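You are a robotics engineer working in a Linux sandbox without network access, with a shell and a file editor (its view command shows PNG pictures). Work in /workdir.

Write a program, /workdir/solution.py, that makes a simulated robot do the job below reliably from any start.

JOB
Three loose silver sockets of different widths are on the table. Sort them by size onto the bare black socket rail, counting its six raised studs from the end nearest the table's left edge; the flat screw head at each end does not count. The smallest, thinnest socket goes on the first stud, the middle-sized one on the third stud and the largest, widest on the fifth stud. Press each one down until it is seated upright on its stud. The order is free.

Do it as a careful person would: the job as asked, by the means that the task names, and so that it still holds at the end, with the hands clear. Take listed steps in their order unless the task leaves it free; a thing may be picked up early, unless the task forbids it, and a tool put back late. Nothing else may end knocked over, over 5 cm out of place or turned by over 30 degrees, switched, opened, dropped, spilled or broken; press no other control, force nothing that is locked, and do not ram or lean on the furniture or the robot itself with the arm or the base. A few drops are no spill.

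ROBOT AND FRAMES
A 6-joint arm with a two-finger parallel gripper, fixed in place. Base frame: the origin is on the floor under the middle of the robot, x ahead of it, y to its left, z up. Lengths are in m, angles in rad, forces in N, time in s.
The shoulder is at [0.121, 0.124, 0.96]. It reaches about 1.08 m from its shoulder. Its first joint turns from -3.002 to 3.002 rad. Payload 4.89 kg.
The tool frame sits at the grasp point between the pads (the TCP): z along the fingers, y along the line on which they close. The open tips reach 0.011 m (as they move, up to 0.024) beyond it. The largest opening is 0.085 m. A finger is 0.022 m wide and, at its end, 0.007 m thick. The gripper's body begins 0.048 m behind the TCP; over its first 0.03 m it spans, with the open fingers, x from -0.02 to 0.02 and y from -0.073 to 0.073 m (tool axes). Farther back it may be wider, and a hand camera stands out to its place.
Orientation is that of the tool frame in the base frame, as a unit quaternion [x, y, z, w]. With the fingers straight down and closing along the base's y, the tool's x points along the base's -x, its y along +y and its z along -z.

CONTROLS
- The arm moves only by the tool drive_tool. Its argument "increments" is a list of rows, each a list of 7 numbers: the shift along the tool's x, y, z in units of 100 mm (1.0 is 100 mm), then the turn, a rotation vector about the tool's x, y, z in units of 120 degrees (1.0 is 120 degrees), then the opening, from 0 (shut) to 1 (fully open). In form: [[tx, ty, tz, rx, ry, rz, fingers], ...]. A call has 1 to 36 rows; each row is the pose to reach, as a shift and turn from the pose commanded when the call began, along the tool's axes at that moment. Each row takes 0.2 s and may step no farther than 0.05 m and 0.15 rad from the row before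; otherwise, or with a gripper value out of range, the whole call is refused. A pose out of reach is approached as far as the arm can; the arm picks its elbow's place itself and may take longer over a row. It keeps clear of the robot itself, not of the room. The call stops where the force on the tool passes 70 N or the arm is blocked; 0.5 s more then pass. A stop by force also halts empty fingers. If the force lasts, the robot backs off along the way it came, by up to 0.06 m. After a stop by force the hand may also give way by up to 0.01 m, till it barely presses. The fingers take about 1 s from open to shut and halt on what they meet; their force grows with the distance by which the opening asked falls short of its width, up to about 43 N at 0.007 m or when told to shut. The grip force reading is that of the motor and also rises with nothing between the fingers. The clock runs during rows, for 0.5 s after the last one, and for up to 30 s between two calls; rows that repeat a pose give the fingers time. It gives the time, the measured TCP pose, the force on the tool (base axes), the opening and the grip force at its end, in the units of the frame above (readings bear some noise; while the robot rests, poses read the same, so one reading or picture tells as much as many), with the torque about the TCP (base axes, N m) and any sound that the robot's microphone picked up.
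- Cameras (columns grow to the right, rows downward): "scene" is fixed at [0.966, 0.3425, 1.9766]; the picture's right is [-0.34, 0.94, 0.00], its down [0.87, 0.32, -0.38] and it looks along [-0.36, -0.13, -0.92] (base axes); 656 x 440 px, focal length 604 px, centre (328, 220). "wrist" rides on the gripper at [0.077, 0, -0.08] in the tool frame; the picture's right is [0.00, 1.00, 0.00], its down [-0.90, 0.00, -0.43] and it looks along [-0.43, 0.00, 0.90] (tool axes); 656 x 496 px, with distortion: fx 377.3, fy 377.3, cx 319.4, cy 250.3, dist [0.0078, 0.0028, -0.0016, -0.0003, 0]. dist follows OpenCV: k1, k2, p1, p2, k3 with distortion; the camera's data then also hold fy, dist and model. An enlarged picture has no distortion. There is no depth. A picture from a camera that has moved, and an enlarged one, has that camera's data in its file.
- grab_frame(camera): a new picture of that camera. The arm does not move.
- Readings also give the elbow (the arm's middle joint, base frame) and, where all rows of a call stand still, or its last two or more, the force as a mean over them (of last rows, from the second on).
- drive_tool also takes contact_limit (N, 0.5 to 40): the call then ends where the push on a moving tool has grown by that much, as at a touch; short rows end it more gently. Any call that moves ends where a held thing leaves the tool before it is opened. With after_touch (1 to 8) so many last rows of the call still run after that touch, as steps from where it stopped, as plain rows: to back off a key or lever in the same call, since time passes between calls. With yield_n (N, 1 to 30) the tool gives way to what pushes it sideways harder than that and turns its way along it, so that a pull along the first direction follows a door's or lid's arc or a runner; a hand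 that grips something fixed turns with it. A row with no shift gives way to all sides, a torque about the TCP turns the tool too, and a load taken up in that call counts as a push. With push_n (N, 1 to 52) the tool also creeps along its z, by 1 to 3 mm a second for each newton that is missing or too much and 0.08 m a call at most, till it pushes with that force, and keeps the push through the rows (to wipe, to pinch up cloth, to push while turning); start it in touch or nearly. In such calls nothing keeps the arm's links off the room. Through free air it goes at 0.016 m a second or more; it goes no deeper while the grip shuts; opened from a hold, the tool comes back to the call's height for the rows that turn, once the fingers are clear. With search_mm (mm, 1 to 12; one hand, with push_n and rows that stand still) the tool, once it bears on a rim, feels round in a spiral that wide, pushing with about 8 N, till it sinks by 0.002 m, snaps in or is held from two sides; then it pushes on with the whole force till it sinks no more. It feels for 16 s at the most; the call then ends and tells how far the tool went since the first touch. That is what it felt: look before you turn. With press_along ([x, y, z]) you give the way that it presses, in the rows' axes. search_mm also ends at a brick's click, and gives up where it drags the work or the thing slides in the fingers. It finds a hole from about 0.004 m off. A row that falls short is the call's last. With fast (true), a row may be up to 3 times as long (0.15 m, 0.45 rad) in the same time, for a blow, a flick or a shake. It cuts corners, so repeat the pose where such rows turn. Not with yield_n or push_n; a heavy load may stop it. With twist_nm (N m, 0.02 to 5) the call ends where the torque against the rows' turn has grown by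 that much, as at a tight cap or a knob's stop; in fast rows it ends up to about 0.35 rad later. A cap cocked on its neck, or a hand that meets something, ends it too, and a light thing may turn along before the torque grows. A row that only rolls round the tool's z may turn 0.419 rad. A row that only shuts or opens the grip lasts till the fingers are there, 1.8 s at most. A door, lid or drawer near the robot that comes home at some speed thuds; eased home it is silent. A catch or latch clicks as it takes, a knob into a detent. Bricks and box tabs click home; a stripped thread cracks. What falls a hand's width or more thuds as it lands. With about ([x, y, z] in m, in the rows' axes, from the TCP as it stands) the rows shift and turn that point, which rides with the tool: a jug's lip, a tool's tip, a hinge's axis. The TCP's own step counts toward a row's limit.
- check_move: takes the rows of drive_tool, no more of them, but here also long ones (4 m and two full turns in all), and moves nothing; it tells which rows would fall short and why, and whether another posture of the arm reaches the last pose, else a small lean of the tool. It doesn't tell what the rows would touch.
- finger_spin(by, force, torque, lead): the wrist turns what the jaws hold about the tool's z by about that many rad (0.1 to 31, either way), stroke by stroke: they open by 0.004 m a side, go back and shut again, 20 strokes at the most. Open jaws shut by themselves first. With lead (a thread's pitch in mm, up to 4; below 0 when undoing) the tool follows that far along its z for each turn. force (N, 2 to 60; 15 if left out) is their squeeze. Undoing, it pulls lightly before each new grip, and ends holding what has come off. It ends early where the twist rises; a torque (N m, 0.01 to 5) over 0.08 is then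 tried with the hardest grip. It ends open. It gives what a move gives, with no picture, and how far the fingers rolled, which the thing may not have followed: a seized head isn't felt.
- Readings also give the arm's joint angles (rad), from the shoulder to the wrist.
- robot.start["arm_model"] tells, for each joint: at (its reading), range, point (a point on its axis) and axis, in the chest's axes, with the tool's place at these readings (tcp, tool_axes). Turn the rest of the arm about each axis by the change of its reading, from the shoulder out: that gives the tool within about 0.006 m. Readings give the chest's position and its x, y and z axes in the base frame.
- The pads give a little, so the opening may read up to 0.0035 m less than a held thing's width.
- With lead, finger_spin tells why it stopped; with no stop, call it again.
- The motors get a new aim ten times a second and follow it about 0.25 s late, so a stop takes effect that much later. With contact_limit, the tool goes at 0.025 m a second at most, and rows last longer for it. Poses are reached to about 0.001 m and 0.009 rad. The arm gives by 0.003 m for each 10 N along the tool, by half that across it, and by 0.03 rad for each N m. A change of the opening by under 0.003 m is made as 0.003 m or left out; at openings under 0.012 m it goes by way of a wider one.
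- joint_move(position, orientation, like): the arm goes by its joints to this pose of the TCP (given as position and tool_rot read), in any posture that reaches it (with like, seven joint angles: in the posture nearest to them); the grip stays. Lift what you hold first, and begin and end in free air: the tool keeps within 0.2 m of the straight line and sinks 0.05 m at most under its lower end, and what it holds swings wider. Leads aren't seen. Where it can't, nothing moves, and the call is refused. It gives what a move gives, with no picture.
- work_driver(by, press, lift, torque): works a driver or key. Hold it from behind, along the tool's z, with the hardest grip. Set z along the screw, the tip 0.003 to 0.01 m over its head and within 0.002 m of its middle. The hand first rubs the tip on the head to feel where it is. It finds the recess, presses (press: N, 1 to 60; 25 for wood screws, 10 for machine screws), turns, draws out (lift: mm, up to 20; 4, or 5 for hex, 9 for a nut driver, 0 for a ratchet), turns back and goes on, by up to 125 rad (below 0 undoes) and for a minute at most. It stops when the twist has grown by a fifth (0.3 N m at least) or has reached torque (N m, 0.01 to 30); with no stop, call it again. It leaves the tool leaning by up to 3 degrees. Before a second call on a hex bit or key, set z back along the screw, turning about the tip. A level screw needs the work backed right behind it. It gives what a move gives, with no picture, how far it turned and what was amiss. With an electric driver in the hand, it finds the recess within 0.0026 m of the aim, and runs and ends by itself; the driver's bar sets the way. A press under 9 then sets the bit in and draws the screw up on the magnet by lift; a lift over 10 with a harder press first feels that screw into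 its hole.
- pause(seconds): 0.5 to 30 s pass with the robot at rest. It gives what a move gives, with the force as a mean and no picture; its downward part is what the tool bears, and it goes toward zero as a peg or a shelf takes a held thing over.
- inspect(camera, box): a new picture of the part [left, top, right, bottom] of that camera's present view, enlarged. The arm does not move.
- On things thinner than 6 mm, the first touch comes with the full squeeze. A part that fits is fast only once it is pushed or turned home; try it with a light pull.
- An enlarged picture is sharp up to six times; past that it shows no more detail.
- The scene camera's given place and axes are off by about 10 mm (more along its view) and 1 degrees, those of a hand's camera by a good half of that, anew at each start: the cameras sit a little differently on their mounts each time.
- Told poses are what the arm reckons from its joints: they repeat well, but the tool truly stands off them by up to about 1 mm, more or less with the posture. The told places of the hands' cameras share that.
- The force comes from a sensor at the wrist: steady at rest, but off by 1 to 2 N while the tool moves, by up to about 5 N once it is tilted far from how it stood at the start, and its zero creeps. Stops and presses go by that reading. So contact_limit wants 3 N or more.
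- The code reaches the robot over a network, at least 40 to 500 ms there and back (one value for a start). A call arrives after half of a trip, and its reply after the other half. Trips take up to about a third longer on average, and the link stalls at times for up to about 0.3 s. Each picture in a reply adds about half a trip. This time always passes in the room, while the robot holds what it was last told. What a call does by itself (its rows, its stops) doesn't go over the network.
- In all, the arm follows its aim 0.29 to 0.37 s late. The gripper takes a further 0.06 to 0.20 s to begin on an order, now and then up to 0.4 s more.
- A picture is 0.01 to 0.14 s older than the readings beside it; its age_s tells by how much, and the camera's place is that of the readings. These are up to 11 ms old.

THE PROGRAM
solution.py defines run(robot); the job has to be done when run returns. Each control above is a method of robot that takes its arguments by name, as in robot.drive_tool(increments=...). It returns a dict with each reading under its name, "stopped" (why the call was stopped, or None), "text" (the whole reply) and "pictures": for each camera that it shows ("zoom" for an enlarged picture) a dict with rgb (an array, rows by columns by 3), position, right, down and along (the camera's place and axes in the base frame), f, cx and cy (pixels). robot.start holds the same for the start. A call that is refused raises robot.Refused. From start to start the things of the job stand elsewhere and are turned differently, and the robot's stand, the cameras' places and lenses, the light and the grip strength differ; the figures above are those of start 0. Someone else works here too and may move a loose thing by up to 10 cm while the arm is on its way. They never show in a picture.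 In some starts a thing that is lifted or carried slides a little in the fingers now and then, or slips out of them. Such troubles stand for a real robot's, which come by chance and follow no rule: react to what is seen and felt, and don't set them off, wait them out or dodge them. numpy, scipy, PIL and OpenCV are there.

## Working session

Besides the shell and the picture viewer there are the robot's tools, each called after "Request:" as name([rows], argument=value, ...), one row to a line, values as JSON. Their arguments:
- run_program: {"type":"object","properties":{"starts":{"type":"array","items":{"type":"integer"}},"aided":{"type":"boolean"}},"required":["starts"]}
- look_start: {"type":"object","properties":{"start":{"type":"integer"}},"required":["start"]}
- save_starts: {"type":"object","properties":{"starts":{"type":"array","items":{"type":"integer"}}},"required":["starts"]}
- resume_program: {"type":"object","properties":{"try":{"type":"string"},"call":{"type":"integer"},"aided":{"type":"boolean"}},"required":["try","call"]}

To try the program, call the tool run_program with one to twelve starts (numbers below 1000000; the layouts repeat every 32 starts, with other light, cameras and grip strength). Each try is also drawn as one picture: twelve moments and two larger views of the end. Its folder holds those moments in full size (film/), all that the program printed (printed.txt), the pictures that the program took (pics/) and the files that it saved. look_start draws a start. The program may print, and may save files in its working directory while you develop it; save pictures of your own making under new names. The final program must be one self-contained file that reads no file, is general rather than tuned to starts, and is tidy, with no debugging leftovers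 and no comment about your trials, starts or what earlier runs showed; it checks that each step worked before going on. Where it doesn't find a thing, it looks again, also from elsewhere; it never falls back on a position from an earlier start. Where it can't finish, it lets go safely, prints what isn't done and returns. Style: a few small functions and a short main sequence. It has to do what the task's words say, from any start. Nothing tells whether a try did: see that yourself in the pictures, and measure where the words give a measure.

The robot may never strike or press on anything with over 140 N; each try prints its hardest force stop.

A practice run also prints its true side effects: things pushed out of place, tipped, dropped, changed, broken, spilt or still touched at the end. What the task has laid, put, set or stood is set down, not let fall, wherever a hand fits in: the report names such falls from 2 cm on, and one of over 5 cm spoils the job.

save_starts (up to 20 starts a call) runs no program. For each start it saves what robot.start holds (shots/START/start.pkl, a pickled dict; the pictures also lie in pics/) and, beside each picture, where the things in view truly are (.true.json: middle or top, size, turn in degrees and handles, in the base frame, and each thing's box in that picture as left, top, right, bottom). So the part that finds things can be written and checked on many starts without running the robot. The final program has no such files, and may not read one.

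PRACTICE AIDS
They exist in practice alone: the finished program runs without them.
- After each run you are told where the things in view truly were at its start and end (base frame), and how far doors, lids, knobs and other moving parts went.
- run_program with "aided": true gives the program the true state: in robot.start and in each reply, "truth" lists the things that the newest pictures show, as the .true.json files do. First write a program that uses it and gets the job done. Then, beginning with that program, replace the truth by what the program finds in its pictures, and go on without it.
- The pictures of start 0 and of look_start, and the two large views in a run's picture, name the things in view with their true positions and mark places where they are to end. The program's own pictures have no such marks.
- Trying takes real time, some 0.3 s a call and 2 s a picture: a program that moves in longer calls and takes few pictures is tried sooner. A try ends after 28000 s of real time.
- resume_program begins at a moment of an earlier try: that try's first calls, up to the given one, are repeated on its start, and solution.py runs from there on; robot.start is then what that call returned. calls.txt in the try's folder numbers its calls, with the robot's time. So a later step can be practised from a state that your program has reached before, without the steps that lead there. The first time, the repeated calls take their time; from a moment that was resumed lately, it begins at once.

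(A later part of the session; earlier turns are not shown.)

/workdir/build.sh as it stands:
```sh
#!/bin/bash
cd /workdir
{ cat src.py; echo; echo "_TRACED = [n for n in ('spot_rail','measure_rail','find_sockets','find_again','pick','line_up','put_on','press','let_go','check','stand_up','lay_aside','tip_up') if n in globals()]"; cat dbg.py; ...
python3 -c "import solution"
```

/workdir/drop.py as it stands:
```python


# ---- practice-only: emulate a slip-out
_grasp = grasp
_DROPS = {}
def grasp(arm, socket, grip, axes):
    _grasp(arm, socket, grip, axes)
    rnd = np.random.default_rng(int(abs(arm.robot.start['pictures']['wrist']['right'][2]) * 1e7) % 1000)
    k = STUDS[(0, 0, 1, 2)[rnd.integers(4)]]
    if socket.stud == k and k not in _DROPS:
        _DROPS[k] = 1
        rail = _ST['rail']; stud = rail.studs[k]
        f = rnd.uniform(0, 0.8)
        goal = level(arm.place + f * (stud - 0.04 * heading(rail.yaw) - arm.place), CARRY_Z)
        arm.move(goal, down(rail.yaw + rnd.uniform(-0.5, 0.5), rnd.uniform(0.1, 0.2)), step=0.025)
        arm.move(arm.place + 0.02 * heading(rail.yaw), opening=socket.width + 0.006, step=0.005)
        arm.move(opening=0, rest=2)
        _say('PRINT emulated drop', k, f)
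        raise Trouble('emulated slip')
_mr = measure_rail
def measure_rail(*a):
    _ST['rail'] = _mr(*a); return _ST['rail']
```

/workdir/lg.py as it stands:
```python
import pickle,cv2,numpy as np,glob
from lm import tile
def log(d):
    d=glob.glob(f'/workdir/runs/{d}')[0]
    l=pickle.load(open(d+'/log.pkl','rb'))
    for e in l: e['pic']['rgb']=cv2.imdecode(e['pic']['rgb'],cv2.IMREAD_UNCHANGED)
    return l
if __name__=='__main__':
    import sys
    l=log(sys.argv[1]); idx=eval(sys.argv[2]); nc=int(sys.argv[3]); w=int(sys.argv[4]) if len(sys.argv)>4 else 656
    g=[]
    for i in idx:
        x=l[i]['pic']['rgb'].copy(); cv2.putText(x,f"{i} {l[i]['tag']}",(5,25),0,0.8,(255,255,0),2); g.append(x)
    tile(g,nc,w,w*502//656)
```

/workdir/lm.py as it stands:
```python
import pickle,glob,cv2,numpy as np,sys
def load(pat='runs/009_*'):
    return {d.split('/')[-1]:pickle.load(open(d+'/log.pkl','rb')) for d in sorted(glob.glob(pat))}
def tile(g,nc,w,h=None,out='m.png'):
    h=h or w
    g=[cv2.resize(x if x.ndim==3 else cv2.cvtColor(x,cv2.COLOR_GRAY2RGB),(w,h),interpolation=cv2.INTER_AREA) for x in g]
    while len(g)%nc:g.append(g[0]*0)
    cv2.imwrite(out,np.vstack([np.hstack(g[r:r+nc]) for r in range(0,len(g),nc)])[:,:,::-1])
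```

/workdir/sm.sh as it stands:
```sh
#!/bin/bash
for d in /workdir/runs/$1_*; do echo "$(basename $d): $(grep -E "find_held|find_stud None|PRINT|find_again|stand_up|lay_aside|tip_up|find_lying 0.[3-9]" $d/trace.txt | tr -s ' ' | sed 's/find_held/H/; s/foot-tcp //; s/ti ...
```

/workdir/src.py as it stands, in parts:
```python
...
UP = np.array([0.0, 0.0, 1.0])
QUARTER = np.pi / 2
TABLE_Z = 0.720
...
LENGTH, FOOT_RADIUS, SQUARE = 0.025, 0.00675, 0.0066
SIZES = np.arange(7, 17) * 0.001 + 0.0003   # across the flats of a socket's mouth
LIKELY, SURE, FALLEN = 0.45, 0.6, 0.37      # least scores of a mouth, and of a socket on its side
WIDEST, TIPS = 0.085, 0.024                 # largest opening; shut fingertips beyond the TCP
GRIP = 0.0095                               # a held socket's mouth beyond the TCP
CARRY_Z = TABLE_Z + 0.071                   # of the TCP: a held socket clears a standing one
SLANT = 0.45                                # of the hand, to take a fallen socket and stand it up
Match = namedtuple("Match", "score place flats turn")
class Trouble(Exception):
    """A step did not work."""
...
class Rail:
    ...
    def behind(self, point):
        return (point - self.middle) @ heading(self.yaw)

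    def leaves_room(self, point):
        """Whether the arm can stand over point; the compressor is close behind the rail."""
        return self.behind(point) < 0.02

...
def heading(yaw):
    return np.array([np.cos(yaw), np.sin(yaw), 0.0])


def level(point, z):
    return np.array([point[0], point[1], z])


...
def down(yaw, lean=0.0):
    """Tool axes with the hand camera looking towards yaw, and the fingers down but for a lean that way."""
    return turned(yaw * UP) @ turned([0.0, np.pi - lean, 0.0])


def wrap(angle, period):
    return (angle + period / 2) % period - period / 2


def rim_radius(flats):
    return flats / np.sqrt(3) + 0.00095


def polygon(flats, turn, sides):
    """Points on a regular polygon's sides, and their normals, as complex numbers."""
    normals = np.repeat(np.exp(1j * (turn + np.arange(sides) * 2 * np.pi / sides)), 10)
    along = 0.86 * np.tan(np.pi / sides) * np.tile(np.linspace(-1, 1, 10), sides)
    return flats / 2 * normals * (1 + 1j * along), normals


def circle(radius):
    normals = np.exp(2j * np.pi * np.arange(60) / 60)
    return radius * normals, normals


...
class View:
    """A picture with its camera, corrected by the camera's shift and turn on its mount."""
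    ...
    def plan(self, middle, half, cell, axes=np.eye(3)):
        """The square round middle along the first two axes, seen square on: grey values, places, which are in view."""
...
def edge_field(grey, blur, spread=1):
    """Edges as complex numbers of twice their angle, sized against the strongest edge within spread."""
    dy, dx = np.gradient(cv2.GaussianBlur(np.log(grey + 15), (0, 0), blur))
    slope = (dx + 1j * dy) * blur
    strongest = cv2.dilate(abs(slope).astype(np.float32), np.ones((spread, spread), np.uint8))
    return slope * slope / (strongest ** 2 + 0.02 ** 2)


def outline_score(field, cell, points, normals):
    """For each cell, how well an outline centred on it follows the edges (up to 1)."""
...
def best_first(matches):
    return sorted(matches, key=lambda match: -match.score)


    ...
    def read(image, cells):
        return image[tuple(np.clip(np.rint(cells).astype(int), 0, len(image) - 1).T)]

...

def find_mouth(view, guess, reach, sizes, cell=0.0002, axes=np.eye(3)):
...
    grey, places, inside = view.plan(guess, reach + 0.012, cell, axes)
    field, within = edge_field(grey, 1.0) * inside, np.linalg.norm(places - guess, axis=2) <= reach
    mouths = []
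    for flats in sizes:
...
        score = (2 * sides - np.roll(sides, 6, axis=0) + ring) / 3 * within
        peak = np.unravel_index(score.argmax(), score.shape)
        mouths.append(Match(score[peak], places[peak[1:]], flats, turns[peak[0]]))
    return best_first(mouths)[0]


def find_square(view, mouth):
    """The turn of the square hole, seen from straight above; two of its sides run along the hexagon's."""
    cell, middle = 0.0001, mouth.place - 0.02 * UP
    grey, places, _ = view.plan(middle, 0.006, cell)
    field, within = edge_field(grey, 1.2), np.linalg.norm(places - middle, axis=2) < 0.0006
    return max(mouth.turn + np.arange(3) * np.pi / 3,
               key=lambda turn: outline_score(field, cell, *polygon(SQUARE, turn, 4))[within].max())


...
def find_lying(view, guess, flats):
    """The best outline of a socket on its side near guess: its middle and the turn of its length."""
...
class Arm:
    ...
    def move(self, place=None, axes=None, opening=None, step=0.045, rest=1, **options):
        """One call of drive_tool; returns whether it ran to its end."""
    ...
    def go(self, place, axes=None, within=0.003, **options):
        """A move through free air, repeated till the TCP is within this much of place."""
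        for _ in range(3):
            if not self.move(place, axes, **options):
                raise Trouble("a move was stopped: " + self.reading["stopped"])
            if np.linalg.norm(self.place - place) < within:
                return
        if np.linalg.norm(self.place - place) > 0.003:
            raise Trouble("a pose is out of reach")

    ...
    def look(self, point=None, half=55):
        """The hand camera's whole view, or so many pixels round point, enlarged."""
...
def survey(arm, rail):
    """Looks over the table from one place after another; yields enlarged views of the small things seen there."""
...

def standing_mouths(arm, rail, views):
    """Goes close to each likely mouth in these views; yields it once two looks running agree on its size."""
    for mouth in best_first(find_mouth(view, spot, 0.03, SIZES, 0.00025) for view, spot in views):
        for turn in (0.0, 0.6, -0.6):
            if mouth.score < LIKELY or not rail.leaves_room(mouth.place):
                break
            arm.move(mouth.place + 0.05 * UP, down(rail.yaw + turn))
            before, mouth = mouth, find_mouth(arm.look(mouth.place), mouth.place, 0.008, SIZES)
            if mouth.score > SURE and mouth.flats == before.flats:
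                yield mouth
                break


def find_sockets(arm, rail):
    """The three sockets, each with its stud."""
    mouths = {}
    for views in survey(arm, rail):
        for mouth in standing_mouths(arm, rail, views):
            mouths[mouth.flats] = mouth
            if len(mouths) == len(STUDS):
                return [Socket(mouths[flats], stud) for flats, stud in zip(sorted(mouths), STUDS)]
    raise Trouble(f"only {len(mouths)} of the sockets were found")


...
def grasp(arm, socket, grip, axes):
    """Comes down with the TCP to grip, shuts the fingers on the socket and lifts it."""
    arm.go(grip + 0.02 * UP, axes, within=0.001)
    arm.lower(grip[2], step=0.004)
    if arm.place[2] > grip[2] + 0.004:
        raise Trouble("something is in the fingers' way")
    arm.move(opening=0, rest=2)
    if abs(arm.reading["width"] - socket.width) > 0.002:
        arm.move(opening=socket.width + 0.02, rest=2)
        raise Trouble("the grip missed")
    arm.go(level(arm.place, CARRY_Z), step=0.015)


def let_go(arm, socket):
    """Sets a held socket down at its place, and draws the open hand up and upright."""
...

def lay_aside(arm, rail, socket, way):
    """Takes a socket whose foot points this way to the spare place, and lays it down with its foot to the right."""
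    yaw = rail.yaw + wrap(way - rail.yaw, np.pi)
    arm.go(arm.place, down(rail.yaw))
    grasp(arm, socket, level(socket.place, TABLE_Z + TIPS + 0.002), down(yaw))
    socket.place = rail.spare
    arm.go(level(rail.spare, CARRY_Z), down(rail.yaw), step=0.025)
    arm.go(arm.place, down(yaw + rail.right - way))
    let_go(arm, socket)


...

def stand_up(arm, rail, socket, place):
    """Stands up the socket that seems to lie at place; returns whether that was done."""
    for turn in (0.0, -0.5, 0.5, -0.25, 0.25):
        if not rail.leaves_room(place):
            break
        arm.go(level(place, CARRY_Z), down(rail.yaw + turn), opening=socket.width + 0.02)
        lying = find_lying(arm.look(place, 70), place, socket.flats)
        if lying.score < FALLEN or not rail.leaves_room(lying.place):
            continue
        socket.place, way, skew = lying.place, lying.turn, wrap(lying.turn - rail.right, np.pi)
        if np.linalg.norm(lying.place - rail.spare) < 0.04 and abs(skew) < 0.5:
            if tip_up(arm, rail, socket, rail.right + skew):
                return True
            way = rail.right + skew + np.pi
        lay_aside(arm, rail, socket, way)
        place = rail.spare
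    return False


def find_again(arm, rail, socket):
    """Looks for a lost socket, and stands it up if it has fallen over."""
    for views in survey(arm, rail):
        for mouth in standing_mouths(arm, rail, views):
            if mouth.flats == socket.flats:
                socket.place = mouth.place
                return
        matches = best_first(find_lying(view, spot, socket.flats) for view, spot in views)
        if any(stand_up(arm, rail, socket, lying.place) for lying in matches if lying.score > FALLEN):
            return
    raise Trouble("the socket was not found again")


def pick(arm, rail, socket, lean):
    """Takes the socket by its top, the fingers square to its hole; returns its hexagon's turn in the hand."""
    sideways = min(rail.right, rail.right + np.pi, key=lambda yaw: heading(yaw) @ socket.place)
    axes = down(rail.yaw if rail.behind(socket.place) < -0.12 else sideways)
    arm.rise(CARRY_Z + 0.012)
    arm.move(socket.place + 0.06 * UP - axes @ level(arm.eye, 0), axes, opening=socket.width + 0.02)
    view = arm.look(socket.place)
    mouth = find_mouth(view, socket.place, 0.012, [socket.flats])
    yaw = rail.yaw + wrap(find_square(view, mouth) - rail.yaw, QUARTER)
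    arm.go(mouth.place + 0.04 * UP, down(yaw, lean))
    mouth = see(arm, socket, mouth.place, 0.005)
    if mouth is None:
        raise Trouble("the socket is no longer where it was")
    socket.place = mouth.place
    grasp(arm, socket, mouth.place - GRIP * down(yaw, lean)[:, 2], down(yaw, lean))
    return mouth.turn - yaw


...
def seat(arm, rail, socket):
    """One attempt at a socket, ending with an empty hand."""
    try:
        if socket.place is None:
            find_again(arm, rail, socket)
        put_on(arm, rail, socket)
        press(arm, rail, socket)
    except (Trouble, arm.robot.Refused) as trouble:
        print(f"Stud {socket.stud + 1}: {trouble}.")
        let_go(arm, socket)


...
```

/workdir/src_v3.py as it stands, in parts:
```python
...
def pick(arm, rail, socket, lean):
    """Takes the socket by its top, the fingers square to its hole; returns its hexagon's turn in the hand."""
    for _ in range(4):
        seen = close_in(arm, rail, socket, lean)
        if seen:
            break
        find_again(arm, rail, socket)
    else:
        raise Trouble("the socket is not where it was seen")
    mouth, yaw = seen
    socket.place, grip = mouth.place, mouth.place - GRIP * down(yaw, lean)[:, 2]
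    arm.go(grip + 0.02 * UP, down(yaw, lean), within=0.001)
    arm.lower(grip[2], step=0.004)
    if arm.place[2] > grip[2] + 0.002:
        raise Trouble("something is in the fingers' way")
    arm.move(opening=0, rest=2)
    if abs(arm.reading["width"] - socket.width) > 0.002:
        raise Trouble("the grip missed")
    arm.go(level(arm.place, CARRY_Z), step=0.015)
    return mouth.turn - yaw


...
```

```bash
cd /workdir; python3 - <<'E'
s=open('src.py').read()
a=s.index('def find_mouth('); b=s.index('def find_square(')
s=s[:a]+'''def find_mouth(view, guess, reach, sizes, cell=0.0002, axes=np.eye(3)):
    """The best hexagon (or, for SQUARE, foot's hole) in a ring near guess, in the plane of the first two axes."""
    grey, places, inside = view.plan(guess, reach + 0.012, cell, axes)
    field, within = edge_field(grey, 1.0) * inside, np.linalg.norm(places - guess, axis=2) <= reach
    mouths = []
    for flats in sizes:
        corners, radius = (4, FOOT_RADIUS) if flats == SQUARE else (6, rim_radius(flats))
        turns, ring = np.arange(12) * np.pi / (6 * corners), outline_score(field, cell, *circle(radius))
        sides = np.array([outline_score(field, cell, *polygon(flats, turn, corners)) for turn in turns])
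        score = (2 * sides - np.roll(sides, 6, axis=0) + ring) / 3 * within
        peak = np.unravel_index(score.argmax(), score.shape)
        mouths.append(Match(score[peak], places[peak[1:]], flats, turns[peak[0]]))
    return best_first(mouths)[0]


'''+s[b:]
open('src.py','w').write(s)
E
cat > t_up.py <<'E'
from src import *
from lg import *
np.set_printoptions(suppress=True,precision=2,linewidth=200)
g=[]
for s in (7,18,20,26):
    L=log(f'023_start{s}'); ud=None; seen=[]
    for i,e in enumerate(L):
        u=[t for t in (e['truth'] or []) if t['name']=='socket' and t['tilt']>150]
        if u: ud=u[0]
        if ud is None or not e['args'] or e['tag'] not in('find_again','stand_up','let_go'): continue
        key=np.r_[e['args'][0],e['p']]
        if any(np.linalg.norm(key-k)<0.012 for k in seen): continue
        seen.append(key)
        v=View(e['pic'],e['mount']); p=level(e['args'][0],0.745); d=np.linalg.norm((p-ud['centre'])[:2])
        q=find_mouth(v,p,0.03,[SQUARE],0.00025); h=find_mouth(v,p,0.03,SIZES,0.00025)
        if d<0.04 or q.score>0.38:
            print(s,i,'far' if e['p'][2]>0.9 else 'close',f'd {d:.3f} sq {q.score:.2f} err {np.linalg.norm((q.place-ud["centre"])[:2])*1e3:.1f} hex {h.score:.2f} {h.flats:.4f}')
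            im=e['pic']['rgb'].copy(); cv2.putText(im,f'{s} {i} {q.score:.2f}',(5,40),0,1.4,(255,255,0),3); g.append(im)
tile(g[:24],6,300,230)
E
python3 t_up.py
```

```text
7 37 far d 0.000 sq 0.90 err 0.3 hex 0.38 0.0103
7 38 far d 0.194 sq 0.38 err 182.7 hex 0.37 0.0103
7 39 far d 0.266 sq 0.39 err 283.5 hex 0.31 0.0163
7 41 far d 0.288 sq 0.41 err 283.9 hex 0.42 0.0123
7 45 far d 0.179 sq 0.41 err 171.4 hex 0.42 0.0133
7 48 far d 0.001 sq 0.92 err 0.2 hex 0.38 0.0103
7 53 far d 0.229 sq 0.41 err 256.5 hex 0.46 0.0153
7 54 far d 0.203 sq 0.42 err 229.6 hex 0.50 0.0153
7 55 far d 0.255 sq 0.41 err 229.6 hex 0.41 0.0163
7 57 far d 0.172 sq 0.42 err 162.2 hex 0.44 0.0123
7 58 close d 0.199 sq 0.46 err 207.2 hex 0.47 0.0143
7 60 close d 0.191 sq 0.44 err 192.0 hex 0.42 0.0163
7 71 far d 0.000 sq 0.89 err 0.8 hex 0.37 0.0093
7 72 far d 0.287 sq 0.40 err 292.1 hex 0.45 0.0123
7 74 far d 0.295 sq 0.39 err 288.0 hex 0.41 0.0153
7 75 close d 0.292 sq 0.48 err 293.7 hex 0.51 0.0113
7 78 far d 0.001 sq 0.92 err 0.3 hex 0.40 0.0093
7 81 far d 0.102 sq 0.44 err 107.1 hex 0.45 0.0073
7 82 far d 0.135 sq 0.55 err 123.0 hex 0.42 0.0093
7 83 far d 0.154 sq 0.46 err 144.4 hex 0.38 0.0083
7 84 far d 0.281 sq 0.39 err 279.2 hex 0.42 0.0123
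7 88 close d 0.109 sq 0.45 err 98.1 hex 0.64 0.0093
7 90 close d 0.145 sq 0.58 err 135.9 hex 0.52 0.0073
7 139 close d 0.138 sq 0.58 err 131.4 hex 0.52 0.0073
18 37 far d 0.002 sq 0.96 err 1.8 hex 0.36 0.0073
18 40 far d 0.306 sq 0.43 err 319.1 hex 0.36 0.0163
18 42 far d 0.184 sq 0.41 err 210.3 hex 0.44 0.0123
18 43 far d 0.210 sq 0.39 err 210.2 hex 0.45 0.0123
18 44 far d 0.208 sq 0.41 err 226.7 hex 0.42 0.0133
18 46 close d 0.197 sq 0.42 err 199.1 hex 0.42 0.0103
18 48 far d 0.001 sq 0.98 err 1.8 hex 0.42 0.0093
18 49 far d 0.174 sq 0.45 err 181.9 hex 0.31 0.0073
18 51 far d 0.185 sq 0.40 err 181.9 hex 0.32 0.0073
18 52 far d 0.191 sq 0.43 err 187.5 hex 0.42 0.0073
18 53 far d 0.164 sq 0.42 err 187.5 hex 0.53 0.0153
18 54 far d 0.217 sq 0.42 err 212.7 hex 0.42 0.0073
18 56 far d 0.199 sq 0.44 err 193.5 hex 0.42 0.0143
18 58 close d 0.160 sq 0.45 err 168.0 hex 0.46 0.0133
18 59 close d 0.322 sq 0.48 err 328.9 hex 0.50 0.0113
18 65 far d 0.001 sq 0.87 err 1.2 hex 0.33 0.0073
18 66 far d 0.322 sq 0.41 err 327.5 hex 0.45 0.0123
18 67 far d 0.212 sq 0.45 err 224.1 hex 0.38 0.0153
18 68 far d 0.330 sq 0.40 err 334.0 hex 0.36 0.0143
18 69 far d 0.218 sq 0.40 err 217.5 hex 0.40 0.0133
18 71 far d 0.002 sq 0.87 err 2.1 hex 0.34 0.0093
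18 74 far d 0.134 sq 0.44 err 138.3 hex 0.42 0.0113
18 76 far d 0.107 sq 0.51 err 100.9 hex 0.42 0.0113
18 77 far d 0.202 sq 0.39 err 191.6 hex 0.46 0.0133
18 79 far d 0.189 sq 0.43 err 189.1 hex 0.46 0.0113
18 80 far d 0.318 sq 0.40 err 315.5 hex 0.43 0.0123
18 83 close d 0.314 sq 0.46 err 327.3 hex 0.40 0.0103
18 89 far d 0.002 sq 0.95 err 1.7 hex 0.40 0.0093
18 90 far d 0.147 sq 0.39 err 131.4 hex 0.40 0.0153
18 92 far d 0.119 sq 0.42 err 131.7 hex 0.40 0.0073
18 95 far d 0.344 sq 0.40 err 343.6 hex 0.29 0.0073
18 97 far d 0.328 sq 0.49 err 326.0 hex 0.42 0.0123
18 99 close d 0.008 sq 0.92 err 1.5 hex 0.42 0.0083
18 136 close d 0.215 sq 0.42 err 221.1 hex 0.43 0.0113
18 147 close d 0.327 sq 0.52 err 329.8 hex 0.52 0.0113
18 161 close d 0.123 sq 0.65 err 112.7 hex 0.55 0.0073
20 42 far d 0.115 sq 0.44 err 103.7 hex 0.43 0.0073
20 43 far d 0.002 sq 0.83 err 2.4 hex 0.35 0.0083
20 48 far d 0.139 sq 0.42 err 142.8 hex 0.44 0.0073
20 49 far d 0.166 sq 0.42 err 143.0 hex 0.46 0.0073
20 50 far d 0.234 sq 0.41 err 230.1 hex 0.41 0.0123
20 51 far d 0.381 sq 0.40 err 358.7 hex 0.35 0.0153
20 52 close d 0.141 sq 0.45 err 125.0 hex 0.47 0.0143
20 56 far d 0.003 sq 0.88 err 2.0 hex 0.42 0.0093
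20 60 far d 0.148 sq 0.41 err 149.3 hex 0.51 0.0153
20 61 far d 0.123 sq 0.43 err 149.3 hex 0.49 0.0153
20 62 far d 0.174 sq 0.40 err 173.9 hex 0.50 0.0163
20 64 far d 0.224 sq 0.41 err 220.7 hex 0.43 0.0123
20 65 close d 0.120 sq 0.44 err 147.9 hex 0.48 0.0143
20 67 close d 0.170 sq 0.44 err 169.7 hex 0.47 0.0153
20 75 close d 0.250 sq 0.40 err 251.4 hex 0.42 0.0073
20 81 far d 0.003 sq 0.91 err 2.7 hex 0.37 0.0103
20 82 far d 0.353 sq 0.42 err 357.3 hex 0.41 0.0133
20 83 far d 0.027 sq 0.89 err 2.7 hex 0.36 0.0103
20 84 far d 0.242 sq 0.47 err 253.8 hex 0.37 0.0113
20 85 far d 0.094 sq 0.39 err 109.3 hex 0.40 0.0153
20 88 far d 0.246 sq 0.40 err 252.9 hex 0.33 0.0113
20 90 far d 0.002 sq 0.87 err 2.8 hex 0.34 0.0073
20 91 far d 0.161 sq 0.45 err 164.5 hex 0.42 0.0113
20 93 far d 0.088 sq 0.51 err 89.9 hex 0.44 0.0123
20 98 far d 0.238 sq 0.47 err 235.8 hex 0.44 0.0133
20 99 far d 0.232 sq 0.43 err 235.8 hex 0.44 0.0133
20 101 far d 0.003 sq 0.90 err 3.0 hex 0.39 0.0093
20 102 far d 0.175 sq 0.44 err 158.7 hex 0.39 0.0073
20 103 far d 0.154 sq 0.42 err 173.3 hex 0.37 0.0073
20 106 far d 0.361 sq 0.44 err 360.5 hex 0.30 0.0073
20 108 far d 0.357 sq 0.48 err 354.5 hex 0.40 0.0123
20 111 close d 0.012 sq 0.88 err 1.9 hex 0.36 0.0083
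20 130 close d 0.226 sq 0.41 err 245.4 hex 0.42 0.0103
20 131 close d 0.141 sq 0.45 err 121.2 hex 0.44 0.0143
20 174 far d 0.345 sq 0.39 err 344.1 hex 0.41 0.0123
20 175 close d 0.348 sq 0.41 err 364.8 hex 0.39 0.0123
20 189 far d 0.079 sq 0.39 err 81.8 hex 0.35 0.0113
20 196 close d 0.086 sq 0.59 err 92.3 hex 0.48 0.0103
```

```bash
cd /workdir; cat > t_end2.py <<'E'
from src import *
from lg import *
import glob
np.set_printoptions(suppress=True,precision=2,linewidth=200)
FL={0.014:0.0083,0.017:0.0123,0.019:0.0143}
g=[]
for d in sorted(glob.glob('runs/02[123]_*')):
    try: L=log(d[5:])
    except Exception: continue
    n=0
    for i,e in enumerate(L):
        if e['tag']!='tip_up' or not e['args'] or e['p'][2]>0.8: continue
        t=[t for t in e['truth'] if t['name']=='socket' and t['tilt']>60]
        if not t: continue
        n+=1
        if n>6: break
        t=t[0]; v=View(e['pic'],e['mount']); end=e['args'][0]; way=np.arctan2(-e['R'][0,1],e['R'][1,1]); fl=FL[t['size'][0]]
        out=[]
        for dip in (0,0.12,0.25):
            face=np.c_[heading(way+QUARTER),np.cos(dip)*UP+np.sin(dip)*heading(way)]
            out+=[find_mouth(v,end+dip*0.0125*UP,0.005,[fl],axes=face).score]
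        out+=[find_mouth(v,end,0.005,[SQUARE],axes=np.c_[heading(way+QUARTER),UP]).score]
        print(d[5:],i,fl,t['tilt'],np.array(out))
        im=e['pic']['rgb'].copy(); cv2.putText(im,f'{d[5:8]} {d[14:]} {i}',(5,40),0,1.4,(255,255,0),3); g.append(im)
tile(g[:24],5,340,260)
E
python3 t_end2.py
```

```text
023_start21 50 0.0143 76 [0.3  0.4  0.65 0.43]
023_start21 52 0.0143 76 [0.24 0.26 0.26 0.38]
023_start21 54 0.0143 76 [0.33 0.44 0.63 0.41]
023_start21 56 0.0143 76 [0.23 0.27 0.28 0.37]
023_start21 83 0.0143 76 [0.34 0.43 0.64 0.43]
023_start21 85 0.0143 76 [0.26 0.28 0.28 0.38]
023_start4 49 0.0143 90 [0.48 0.45 0.45 0.37]
```

View /workdir/m.png

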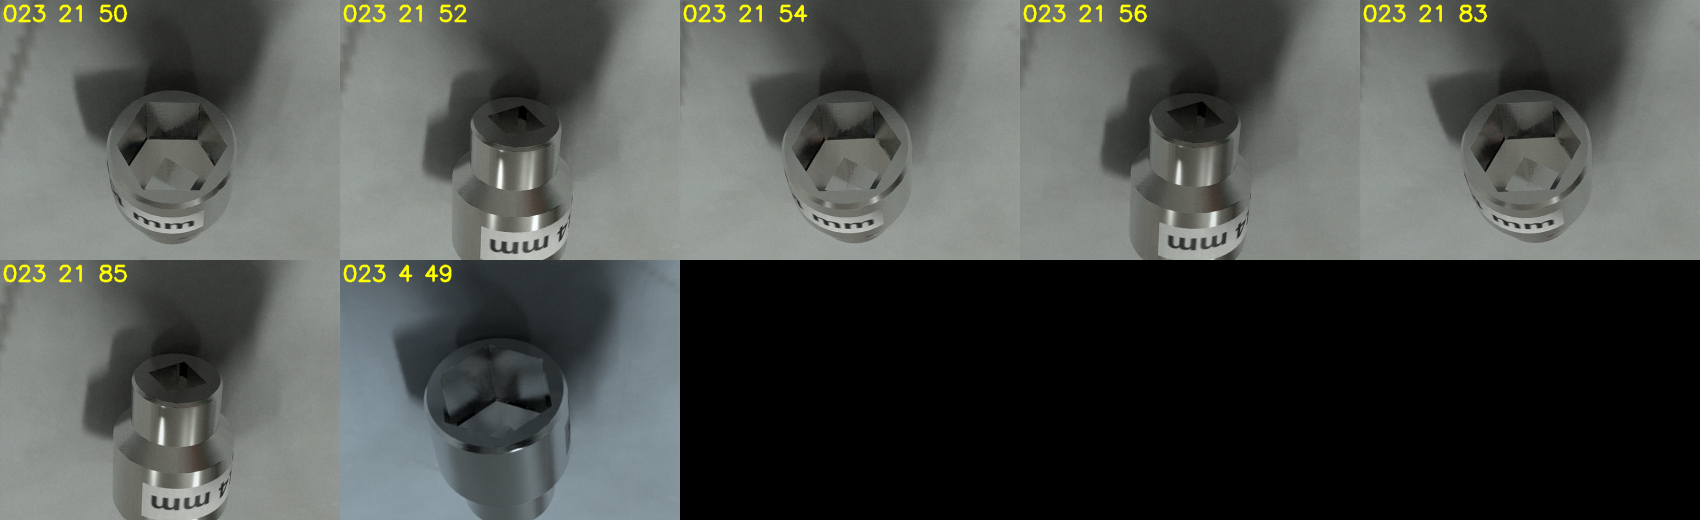

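```bash
cd /workdir; python3 - <<'E'
s=open('src.py').read()
def rep(a,b,new):
    global s
    i=s.index(a); j=s.index(b,i); s=s[:i]+new+s[j:]
rep('def standing_mouths(','def find_sockets(','''def standing_mouths(arm, rail, views, sizes):
    """Goes close to each likely mouth in these views; yields it once two looks running agree on its size."""
    for mouth in best_first(find_mouth(view, spot, 0.03, sizes, 0.00025) for view, spot in views):
        for turn in (0.0, 0.6, -0.6):
            if mouth.score < LIKELY or not rail.leaves_room(mouth.place):
                break
            arm.move(mouth.place + 0.05 * UP, down(rail.yaw + turn))
            before, mouth = mouth, find_mouth(arm.look(mouth.place), mouth.place, 0.008, sizes)
            if mouth.score > SURE and mouth.flats == before.flats:
                yield mouth
                break


''')
s=s.replace("for mouth in standing_mouths(arm, rail, views):\n            mouths","for mouth in standing_mouths(arm, rail, views, SIZES):\n            mouths")
s=s.replace("    arm.go(grip + 0.02 * UP, axes, within=0.001)\n","    arm.go(grip + 0.02 * UP, axes, within=0.001, opening=socket.width + 0.02)\n")
rep('def lay_aside(','def pick(','''def lay_aside(arm, rail, socket, grip, axes, new_axes):
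    """Takes a socket at grip, and lays it down at the spare place with the hand turned to new_axes."""
    arm.go(arm.place, down(rail.yaw))
    grasp(arm, socket, grip, axes)
    socket.place = rail.spare
    arm.go(level(rail.spare, CARRY_Z), down(rail.yaw), step=0.025)
    arm.go(arm.place, new_axes)
    let_go(arm, socket)


def tip_up(arm, rail, socket, way):
    """Looks at a lying socket's near end; if that is its mouth, takes it there aslant and sets it on its foot."""
    end = socket.place - LENGTH / 2 * heading(way)
    arm.go(level(end, TABLE_Z + 0.06), down(way, SLANT))
    view = arm.look(end)
    score, dip = max((find_mouth(view, end, 0.007, [socket.flats], axes=down(way, QUARTER - dip)).score, dip)
                     for dip in (0.0, 0.12, 0.24))
    if score < FALLEN:
        return False
    grip = level(end + 0.0015 * heading(way), TABLE_Z + TIPS + 0.004)
    grasp(arm, socket, grip, down(way, SLANT))
    arm.go(level(socket.place, CARRY_Z), down(rail.right, SLANT - QUARTER + dip))
    let_go(arm, socket)
    socket.place = level(socket.place - (grip - end)[2] * heading(rail.right), TABLE_Z + LENGTH)
    return True


def stand_up(arm, rail, socket, place):
    """Lays the socket that seems to lie at place foot to the right, and tips it up; returns whether that worked."""
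    for turn in (0.0, -0.5, 0.5, -0.25, 0.25):
        arm.go(level(place, CARRY_Z), down(rail.yaw + turn), opening=socket.width + 0.02)
        lying = find_lying(arm.look(place, 70), place, socket.flats)
        if lying.score < FALLEN or not rail.leaves_room(lying.place):
            continue
        socket.place, way, skew = lying.place, lying.turn, wrap(lying.turn - rail.right, np.pi)
        if np.linalg.norm(lying.place - rail.spare) < 0.04 and abs(skew) < 0.5:
            if tip_up(arm, rail, socket, rail.right + skew):
                return True
            way = rail.right + skew + np.pi
        yaw = rail.yaw + wrap(way - rail.yaw, np.pi)
        grip = level(lying.place, TABLE_Z + TIPS + 0.002)
        lay_aside(arm, rail, socket, grip, down(yaw), down(yaw + rail.right - way))
        place = rail.spare
    return False


def find_again(arm, rail, socket):
    """Looks for a lost socket, and stands it on its foot if it is on its side or upside down."""
    fallen = []
    for views in survey(arm, rail):
        for top in standing_mouths(arm, rail, views, [*SIZES, SQUARE]):
            if top.flats == socket.flats:
                socket.place = top.place
                return True
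            if top.flats == SQUARE and top.score > 0.75:
                lay_aside(arm, rail, socket, top.place + GRIP * UP, down(rail.yaw), down(rail.right, SLANT - QUARTER))
                return stand_up(arm, rail, socket, rail.spare - 0.02 * heading(rail.right))
        fallen += [find_lying(view, spot, socket.flats) for view, spot in views if rail.behind(spot) < -0.025]
        if any(lying.score > 0.55 for lying in fallen):
            break
    return any(stand_up(arm, rail, socket, lying.place) for lying in best_first(fallen)[:3] if lying.score > FALLEN)


''')
s=s.replace('''        if socket.place is None:
            find_again(arm, rail, socket)
''','''        if socket.place is None and not find_again(arm, rail, socket):
            raise Trouble("the socket was not found again")
''')
s=s.replace("        for _ in range(3):\n            for socket in sockets:","        for _ in range(4):\n            for socket in sockets:")
open('src.py','w').write(s)
E
awk 'length>120' src.py; ./build.sh; cat drop.py >> solution.py; python3 -c "import solution"
```

```text
(no output)
```

Request:
run_program(starts=[7,18,21,26], aided=true)

```text
start 7: the program ran to its end; ended at 297 s after 185 calls; force stops 0; side effects: none; picture: runs/025_start7/film.png
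truly, at the start (base frame, m): socket middle [0.189, 0.608, 0.732], turned 125.0 degrees; socket stud middle [0.232, 0.812, 0.728], turned 0.0 degrees; socket middle [0.088, 0.713, 0.732], turned 82.0 degrees; socket stud middle [0.298, 0.812, 0.728], turned 0.0 degrees; socket middle [0.228, 0.63, 0.732], turned -76.0 degrees; socket stud middle [0.364, 0.812, 0.728], turned 0.0 degrees
truly, at the end (base frame, m): socket middle [0.232, 0.812, 0.742], turned 90.0 degrees; socket stud middle [0.232, 0.812, 0.728], turned 0.0 degrees; socket middle [0.298, 0.812, 0.742], turned 90.0 degrees; socket stud middle [0.298, 0.812, 0.728], turned 0.0 degrees; socket middle [0.364, 0.812, 0.742], turned 180.0 degrees; socket stud middle [0.364, 0.812, 0.728], turned 0.0 degrees; bolt middle [0.331, 0.865, 0.729], turned 10.0 degrees; bolt middle [0.406, 0.865, 0.729], turned 35.0 degrees; air valve lever middle [0.253, 0.93, 0.927], turned to 0.0 degrees (shut 0.0, open 90.0); nut middle [0.491, 0.795, 0.724], turned 0.0 degrees; air line plug middle [0.455, 0.916, 0.726], turned 0.0 degrees; nut middle [0.519, 0.801, 0.724], turned 25.0 degrees; pressure knob middle [0.17, 0.977, 0.962], turned to 135.0 degrees (shut 0.0, open 270.0); hex key middle [0.52, 0.93, 0.722], turned -50.0 degrees; spanner middle [0.08, 0.83, 0.724], turned 8.0 degrees; spanner middle [0.07, 0.775, 0.723], turned 3.0 degrees
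truly, parts that move: air valve lever turns from 0 (shut) to 90 (open) degrees: 0 at the start, 0 to 0 on the way, 0 at the end; pressure knob turns from 0 (shut) to 270 (open) degrees: 135 at the start, 135 to 135 on the way, 135 at the end; compressor switch turns from 0 (shut) to 90 (open) degrees: 0 at the start, 0 to 0 on the way, 0 at the end; safety valve ring slides from 0 (shut) to 8 (open) mm: -0 at the start, -0 to -0 on the way, -0 at the end; drain cock turns from 0 (shut) to 90 (open) degrees: 0 at the start, 0 to 0 on the way, 0 at the end
Stud 5: emulated slip.
All three sockets are seated.

start 18: the program ran to its end; ended at 294 s after 188 calls; force stops 0; side effects: none; picture: runs/025_start18/film.png
truly, at the start (base frame, m): socket middle [0.316, 0.543, 0.732], turned 118.0 degrees; socket stud middle [0.282, 0.812, 0.728], turned 0.0 degrees; socket middle [0.165, 0.673, 0.732], turned 154.0 degrees; socket stud middle [0.348, 0.812, 0.728], turned 0.0 degrees; socket middle [0.346, 0.616, 0.732], turned 48.0 degrees; socket stud middle [0.414, 0.812, 0.728], turned 0.0 degrees; spanner middle [0.12, 0.775, 0.723], turned 3.0 degrees; compressor switch middle [0.062, 0.933, 0.908], turned to 0.0 degrees (shut 0.0, open 90.0); spanner middle [0.13, 0.83, 0.724], turned 8.0 degrees
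truly, at the end (base frame, m): socket middle [0.282, 0.812, 0.742], turned 98.0 degrees; socket stud middle [0.282, 0.812, 0.728], turned 0.0 degrees; socket middle [0.348, 0.812, 0.742], turned 179.0 degrees; socket stud middle [0.348, 0.812, 0.728], turned 0.0 degrees; socket middle [0.414, 0.812, 0.742], turned -1.0 degrees; socket stud middle [0.414, 0.812, 0.728], turned 0.0 degrees; bolt middle [0.373, 0.865, 0.729], turned 10.0 degrees; bolt middle [0.448, 0.865, 0.729], turned 35.0 degrees; air valve lever middle [0.303, 0.93, 0.927], turned to 0.0 degrees (shut 0.0, open 90.0); nut middle [0.533, 0.795, 0.724], turned 0.0 degrees; nut middle [0.561, 0.801, 0.724], turned 25.0 degrees; pressure knob middle [0.22, 0.977, 0.962], turned to 135.0 degrees (shut 0.0, open 270.0); spanner middle [0.13, 0.83, 0.724], turned 8.0 degrees; hex key middle [0.57, 0.93, 0.722], turned -50.0 degrees; spanner middle [0.12, 0.775, 0.723], turned 3.0 degrees; drain cock middle [0.12, 0.931, 0.741], turned to 0.0 degrees (shut 0.0, open 90.0)
truly, parts that move: compressor switch turns from 0 (shut) to 90 (open) degrees: 0 at the start, 0 to 0 on the way, 0 at the end; air valve lever turns from 0 (shut) to 90 (open) degrees: 0 at the start, 0 to 0 on the way, 0 at the end; pressure knob turns from 0 (shut) to 270 (open) degrees: 135 at the start, 135 to 135 on the way, 135 at the end; drain cock turns from 0 (shut) to 90 (open) degrees: 0 at the start, 0 to 0 on the way, 0 at the end; safety valve ring slides from 0 (shut) to 8 (open) mm: -0 at the start, -0 to -0 on the way, -0 at the end
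Stud 5: emulated slip.
All three sockets are seated.

start 21: the program ran to its end; ended at 575 s after 247 calls; force stops 0; side effects: none; picture: runs/025_start21/film.png
truly, at the start (base frame, m): socket middle [0.474, 0.419, 0.732], turned -161.0 degrees; socket stud middle [0.738, 0.41, 0.728], turned -45.0 degrees; socket middle [0.465, 0.525, 0.732], turned -101.0 degrees; socket stud middle [0.785, 0.364, 0.728], turned -45.0 degrees; socket middle [0.684, 0.391, 0.732], turned 84.0 degrees; socket stud middle [0.831, 0.317, 0.728], turned -45.0 degrees; spanner middle [0.597, 0.499, 0.723], turned -42.0 degrees; nut middle [0.88, 0.258, 0.724], turned -45.0 degrees; air valve lever middle [0.836, 0.479, 0.927], turned to 0.0 degrees (shut 0.0, open 90.0); nut middle [0.904, 0.243, 0.724], turned -20.0 degrees
truly, at the end (base frame, m): socket middle [0.738, 0.41, 0.742], turned -135.0 degrees; socket stud middle [0.738, 0.41, 0.728], turned -45.0 degrees; socket middle [0.785, 0.364, 0.742], turned -136.0 degrees; socket stud middle [0.785, 0.364, 0.728], turned -45.0 degrees; socket middle [0.831, 0.317, 0.742], turned 135.0 degrees; socket stud middle [0.831, 0.317, 0.728], turned -45.0 degrees; bolt middle [0.87, 0.368, 0.729], turned -10.0 degrees; bolt middle [0.817, 0.421, 0.729], turned -35.0 degrees; air valve lever middle [0.836, 0.479, 0.927], turned to 0.0 degrees (shut 0.0, open 90.0); nut middle [0.88, 0.258, 0.724], turned -45.0 degrees; nut middle [0.904, 0.243, 0.724], turned -20.0 degrees; nut middle [0.928, 0.227, 0.724], turned 5.0 degrees; air line plug middle [0.969, 0.326, 0.726], turned -45.0 degrees; pressure knob middle [0.811, 0.571, 0.962], turned to 135.0 degrees (shut 0.0, open 270.0); spanner middle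 [0.643, 0.531, 0.724], turned -37.0 degrees; hex key middle [1.025, 0.29, 0.722], turned -95.0 degrees
truly, parts that move: air valve lever turns from 0 (shut) to 90 (open) degrees: 0 at the start, 0 to 0 on the way, 0 at the end; pressure knob turns from 0 (shut) to 270 (open) degrees: 135 at the start, 135 to 135 on the way, 135 at the end; compressor switch turns from 0 (shut) to 90 (open) degrees: 0 at the start, 0 to 0 on the way, 0 at the end; safety valve ring slides from 0 (shut) to 8 (open) mm: -0 at the start, -0 to -0 on the way, -0 at the end; drain cock turns from 0 (shut) to 90 (open) degrees: 0 at the start, 0 to 0 on the way, 0 at the end
Stud 5: emulated slip.
All three sockets are seated.

start 26: the program ran to its end; ended at 524 s after 247 calls; force stops 0; side effects: none; picture: runs/025_start26/film.png
truly, at the start (base frame, m): socket middle [0.245, 0.595, 0.732], turned 151.0 degrees; socket stud middle [0.282, 0.812, 0.728], turned 0.0 degrees; socket middle [0.192, 0.691, 0.732], turned -99.0 degrees; socket stud middle [0.348, 0.812, 0.728], turned 0.0 degrees; socket middle [0.368, 0.659, 0.732], turned 24.0 degrees; socket stud middle [0.414, 0.812, 0.728], turned 0.0 degrees
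truly, at the end (base frame, m): socket middle [0.282, 0.812, 0.742], turned 174.0 degrees; socket stud middle [0.282, 0.812, 0.728], turned 0.0 degrees; socket middle [0.348, 0.812, 0.742], turned -90.0 degrees; socket stud middle [0.348, 0.812, 0.728], turned 0.0 degrees; socket middle [0.414, 0.812, 0.742], turned -95.0 degrees; socket stud middle [0.414, 0.812, 0.728], turned 0.0 degrees; bolt middle [0.372, 0.865, 0.729], turned 10.0 degrees; bolt middle [0.447, 0.865, 0.729], turned 35.0 degrees; nut middle [0.532, 0.795, 0.724], turned 0.0 degrees; air line plug middle [0.505, 0.916, 0.726], turned 0.0 degrees; nut middle [0.56, 0.801, 0.724], turned 25.0 degrees; nut middle [0.588, 0.807, 0.724], turned 50.0 degrees; spanner middle [0.13, 0.83, 0.724], turned 8.0 degrees; spanner middle [0.12, 0.775, 0.723], turned 3.0 degrees; hex key middle [0.57, 0.93, 0.722], turned -50.0 degrees; drain cock middle [0.12, 0.931, 0.741], turned to 0.0 degrees (shut 0.0, open 90.0)
truly, parts that move: drain cock turns from 0 (shut) to 90 (open) degrees: 0 at the start, 0 to 0 on the way, 0 at the end
Stud 5: emulated slip.
All three sockets are seated.
```

```bash
cd /workdir; cp src.py src_v5.py; ./sm.sh 025 900
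```

```text
025_start18:  H 0.60 [0.7, 1.0, 34.0] [0.3, 0.1]; H 0.69 [-0.4, 1.3, 34.0] [0.1, -0.5];PRINT emulated drop 4 0.21582937101109625;PRINT Stud 5: emulated slip.;find_again [4];lay_aside [4];stand_up [4]; find_lying 0.54 [0.3476, 0.6329, 0.7297] turn 0;tip_up [4]; H 0.65 [0.1, 1.3, 37.2] [-0.1, 0.0];OK; snaps: 35 35 25 
025_start21:  H 0.58 [0.1, 0.2, 34.1] [0.0, 0.1]; H 0.64 [0.7, 0.2, 34.8] [0.1, 0.4];PRINT emulated drop 4 0.21582937101109625;PRINT Stud 5: emulated slip.;find_again [4]; find_lying 0.44 [0.7217, 0.3789, 0.7297] turn 222; find_lying 0.50 [0.7225, 0.3808, 0.7297] turn 222; find_lying 0.42 [0.5625, 0.5462, 0.7297] turn 108; find_lying 0.52 [0.7227, 0.3794, 0.7297] turn 228; find_lying 0.51 [0.7219, 0.379, 0.7297] turn 222; find_lying 0.43 [0.9759, 0.1541, 0.7297] turn 186; find_lying 0.33 [0.8604, 0.2824, 0.7297] turn 342; find_lying 0.30 [0.7195, 0.4198, 0.7297] turn 60; find_lying 0.39 [0.5731, 0.5273, 0.7297] turn 78; find_lying 0.43 [0.573, 0.526, 0.7297] turn 78; find_lying 0.30 [0.7154, 0.4182, 0.7297] turn 42; find_lying 0.38 [0.7855, 0.3197, 0.7297] turn 186; find_lying 0.33 [0.6816, 0.3199, 0.7297] turn 186;stand_up [4]; find_lying 0.44 [0.7212, 0.3788, 0.7297] turn 222;lay_aside [4]; find_ly snaps: 15 25 35 
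025_start26:  H 0.60 [0.9, -0.7, 34.6] [0.2, 0.0]; H 0.71 [-1.2, -0.8, 36.3] [0.2, 0.0];PRINT emulated drop 4 0.21582937101109625;PRINT Stud 5: emulated slip.;find_again [4]; find_lying 0.30 [0.4213, 0.7509, 0.7297] turn 54; find_lying 0.31 [0.5531, 0.7961, 0.7297] turn 36; find_lying 0.52 [0.4211, 0.7497, 0.7297] turn 60; find_lying 0.39 [0.185, 0.772, 0.7297] turn 174; find_lying 0.37 [0.1838, 0.7722, 0.7297] turn 174; find_lying 0.43 [0.4217, 0.7516, 0.7297] turn 60; find_lying 0.41 [0.4218, 0.7519, 0.7297] turn 60; find_lying 0.50 [0.4206, 0.7504, 0.7297] turn 60; find_lying 0.33 [0.4575, 0.811, 0.7297] turn 24; find_lying 0.32 [0.1859, 0.768, 0.7297] turn 18; find_lying 0.41 [0.5958, 0.7466, 0.7297] turn 228; find_lying 0.31 [0.2591, 0.8039, 0.7297] turn 90; find_lying 0.43 [0.4154, 0.7463, 0.7297] turn 60; find_lying 0.38 [0.3907, 0.7809, 0.7297] turn 48;stand_up [4]; find_lying 0.53 [0.4214, 0 snaps: 35 15 25 
025_start7:  H 0.60 [-0.9, -0.1, 33.9] [0.1, -0.1]; H 0.72 [0.3, -0.1, 34.4] [-0.5, -0.8];PRINT emulated drop 4 0.21582937101109625;PRINT Stud 5: emulated slip.;find_again [4];lay_aside [4];stand_up [4]; find_lying 0.47 [0.3026, 0.6263, 0.7297] turn 12;tip_up [4]; H 0.66 [-0.1, -0.8, 34.7] [-0.2, 0.3];OK; snaps: 25 35 35 
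```

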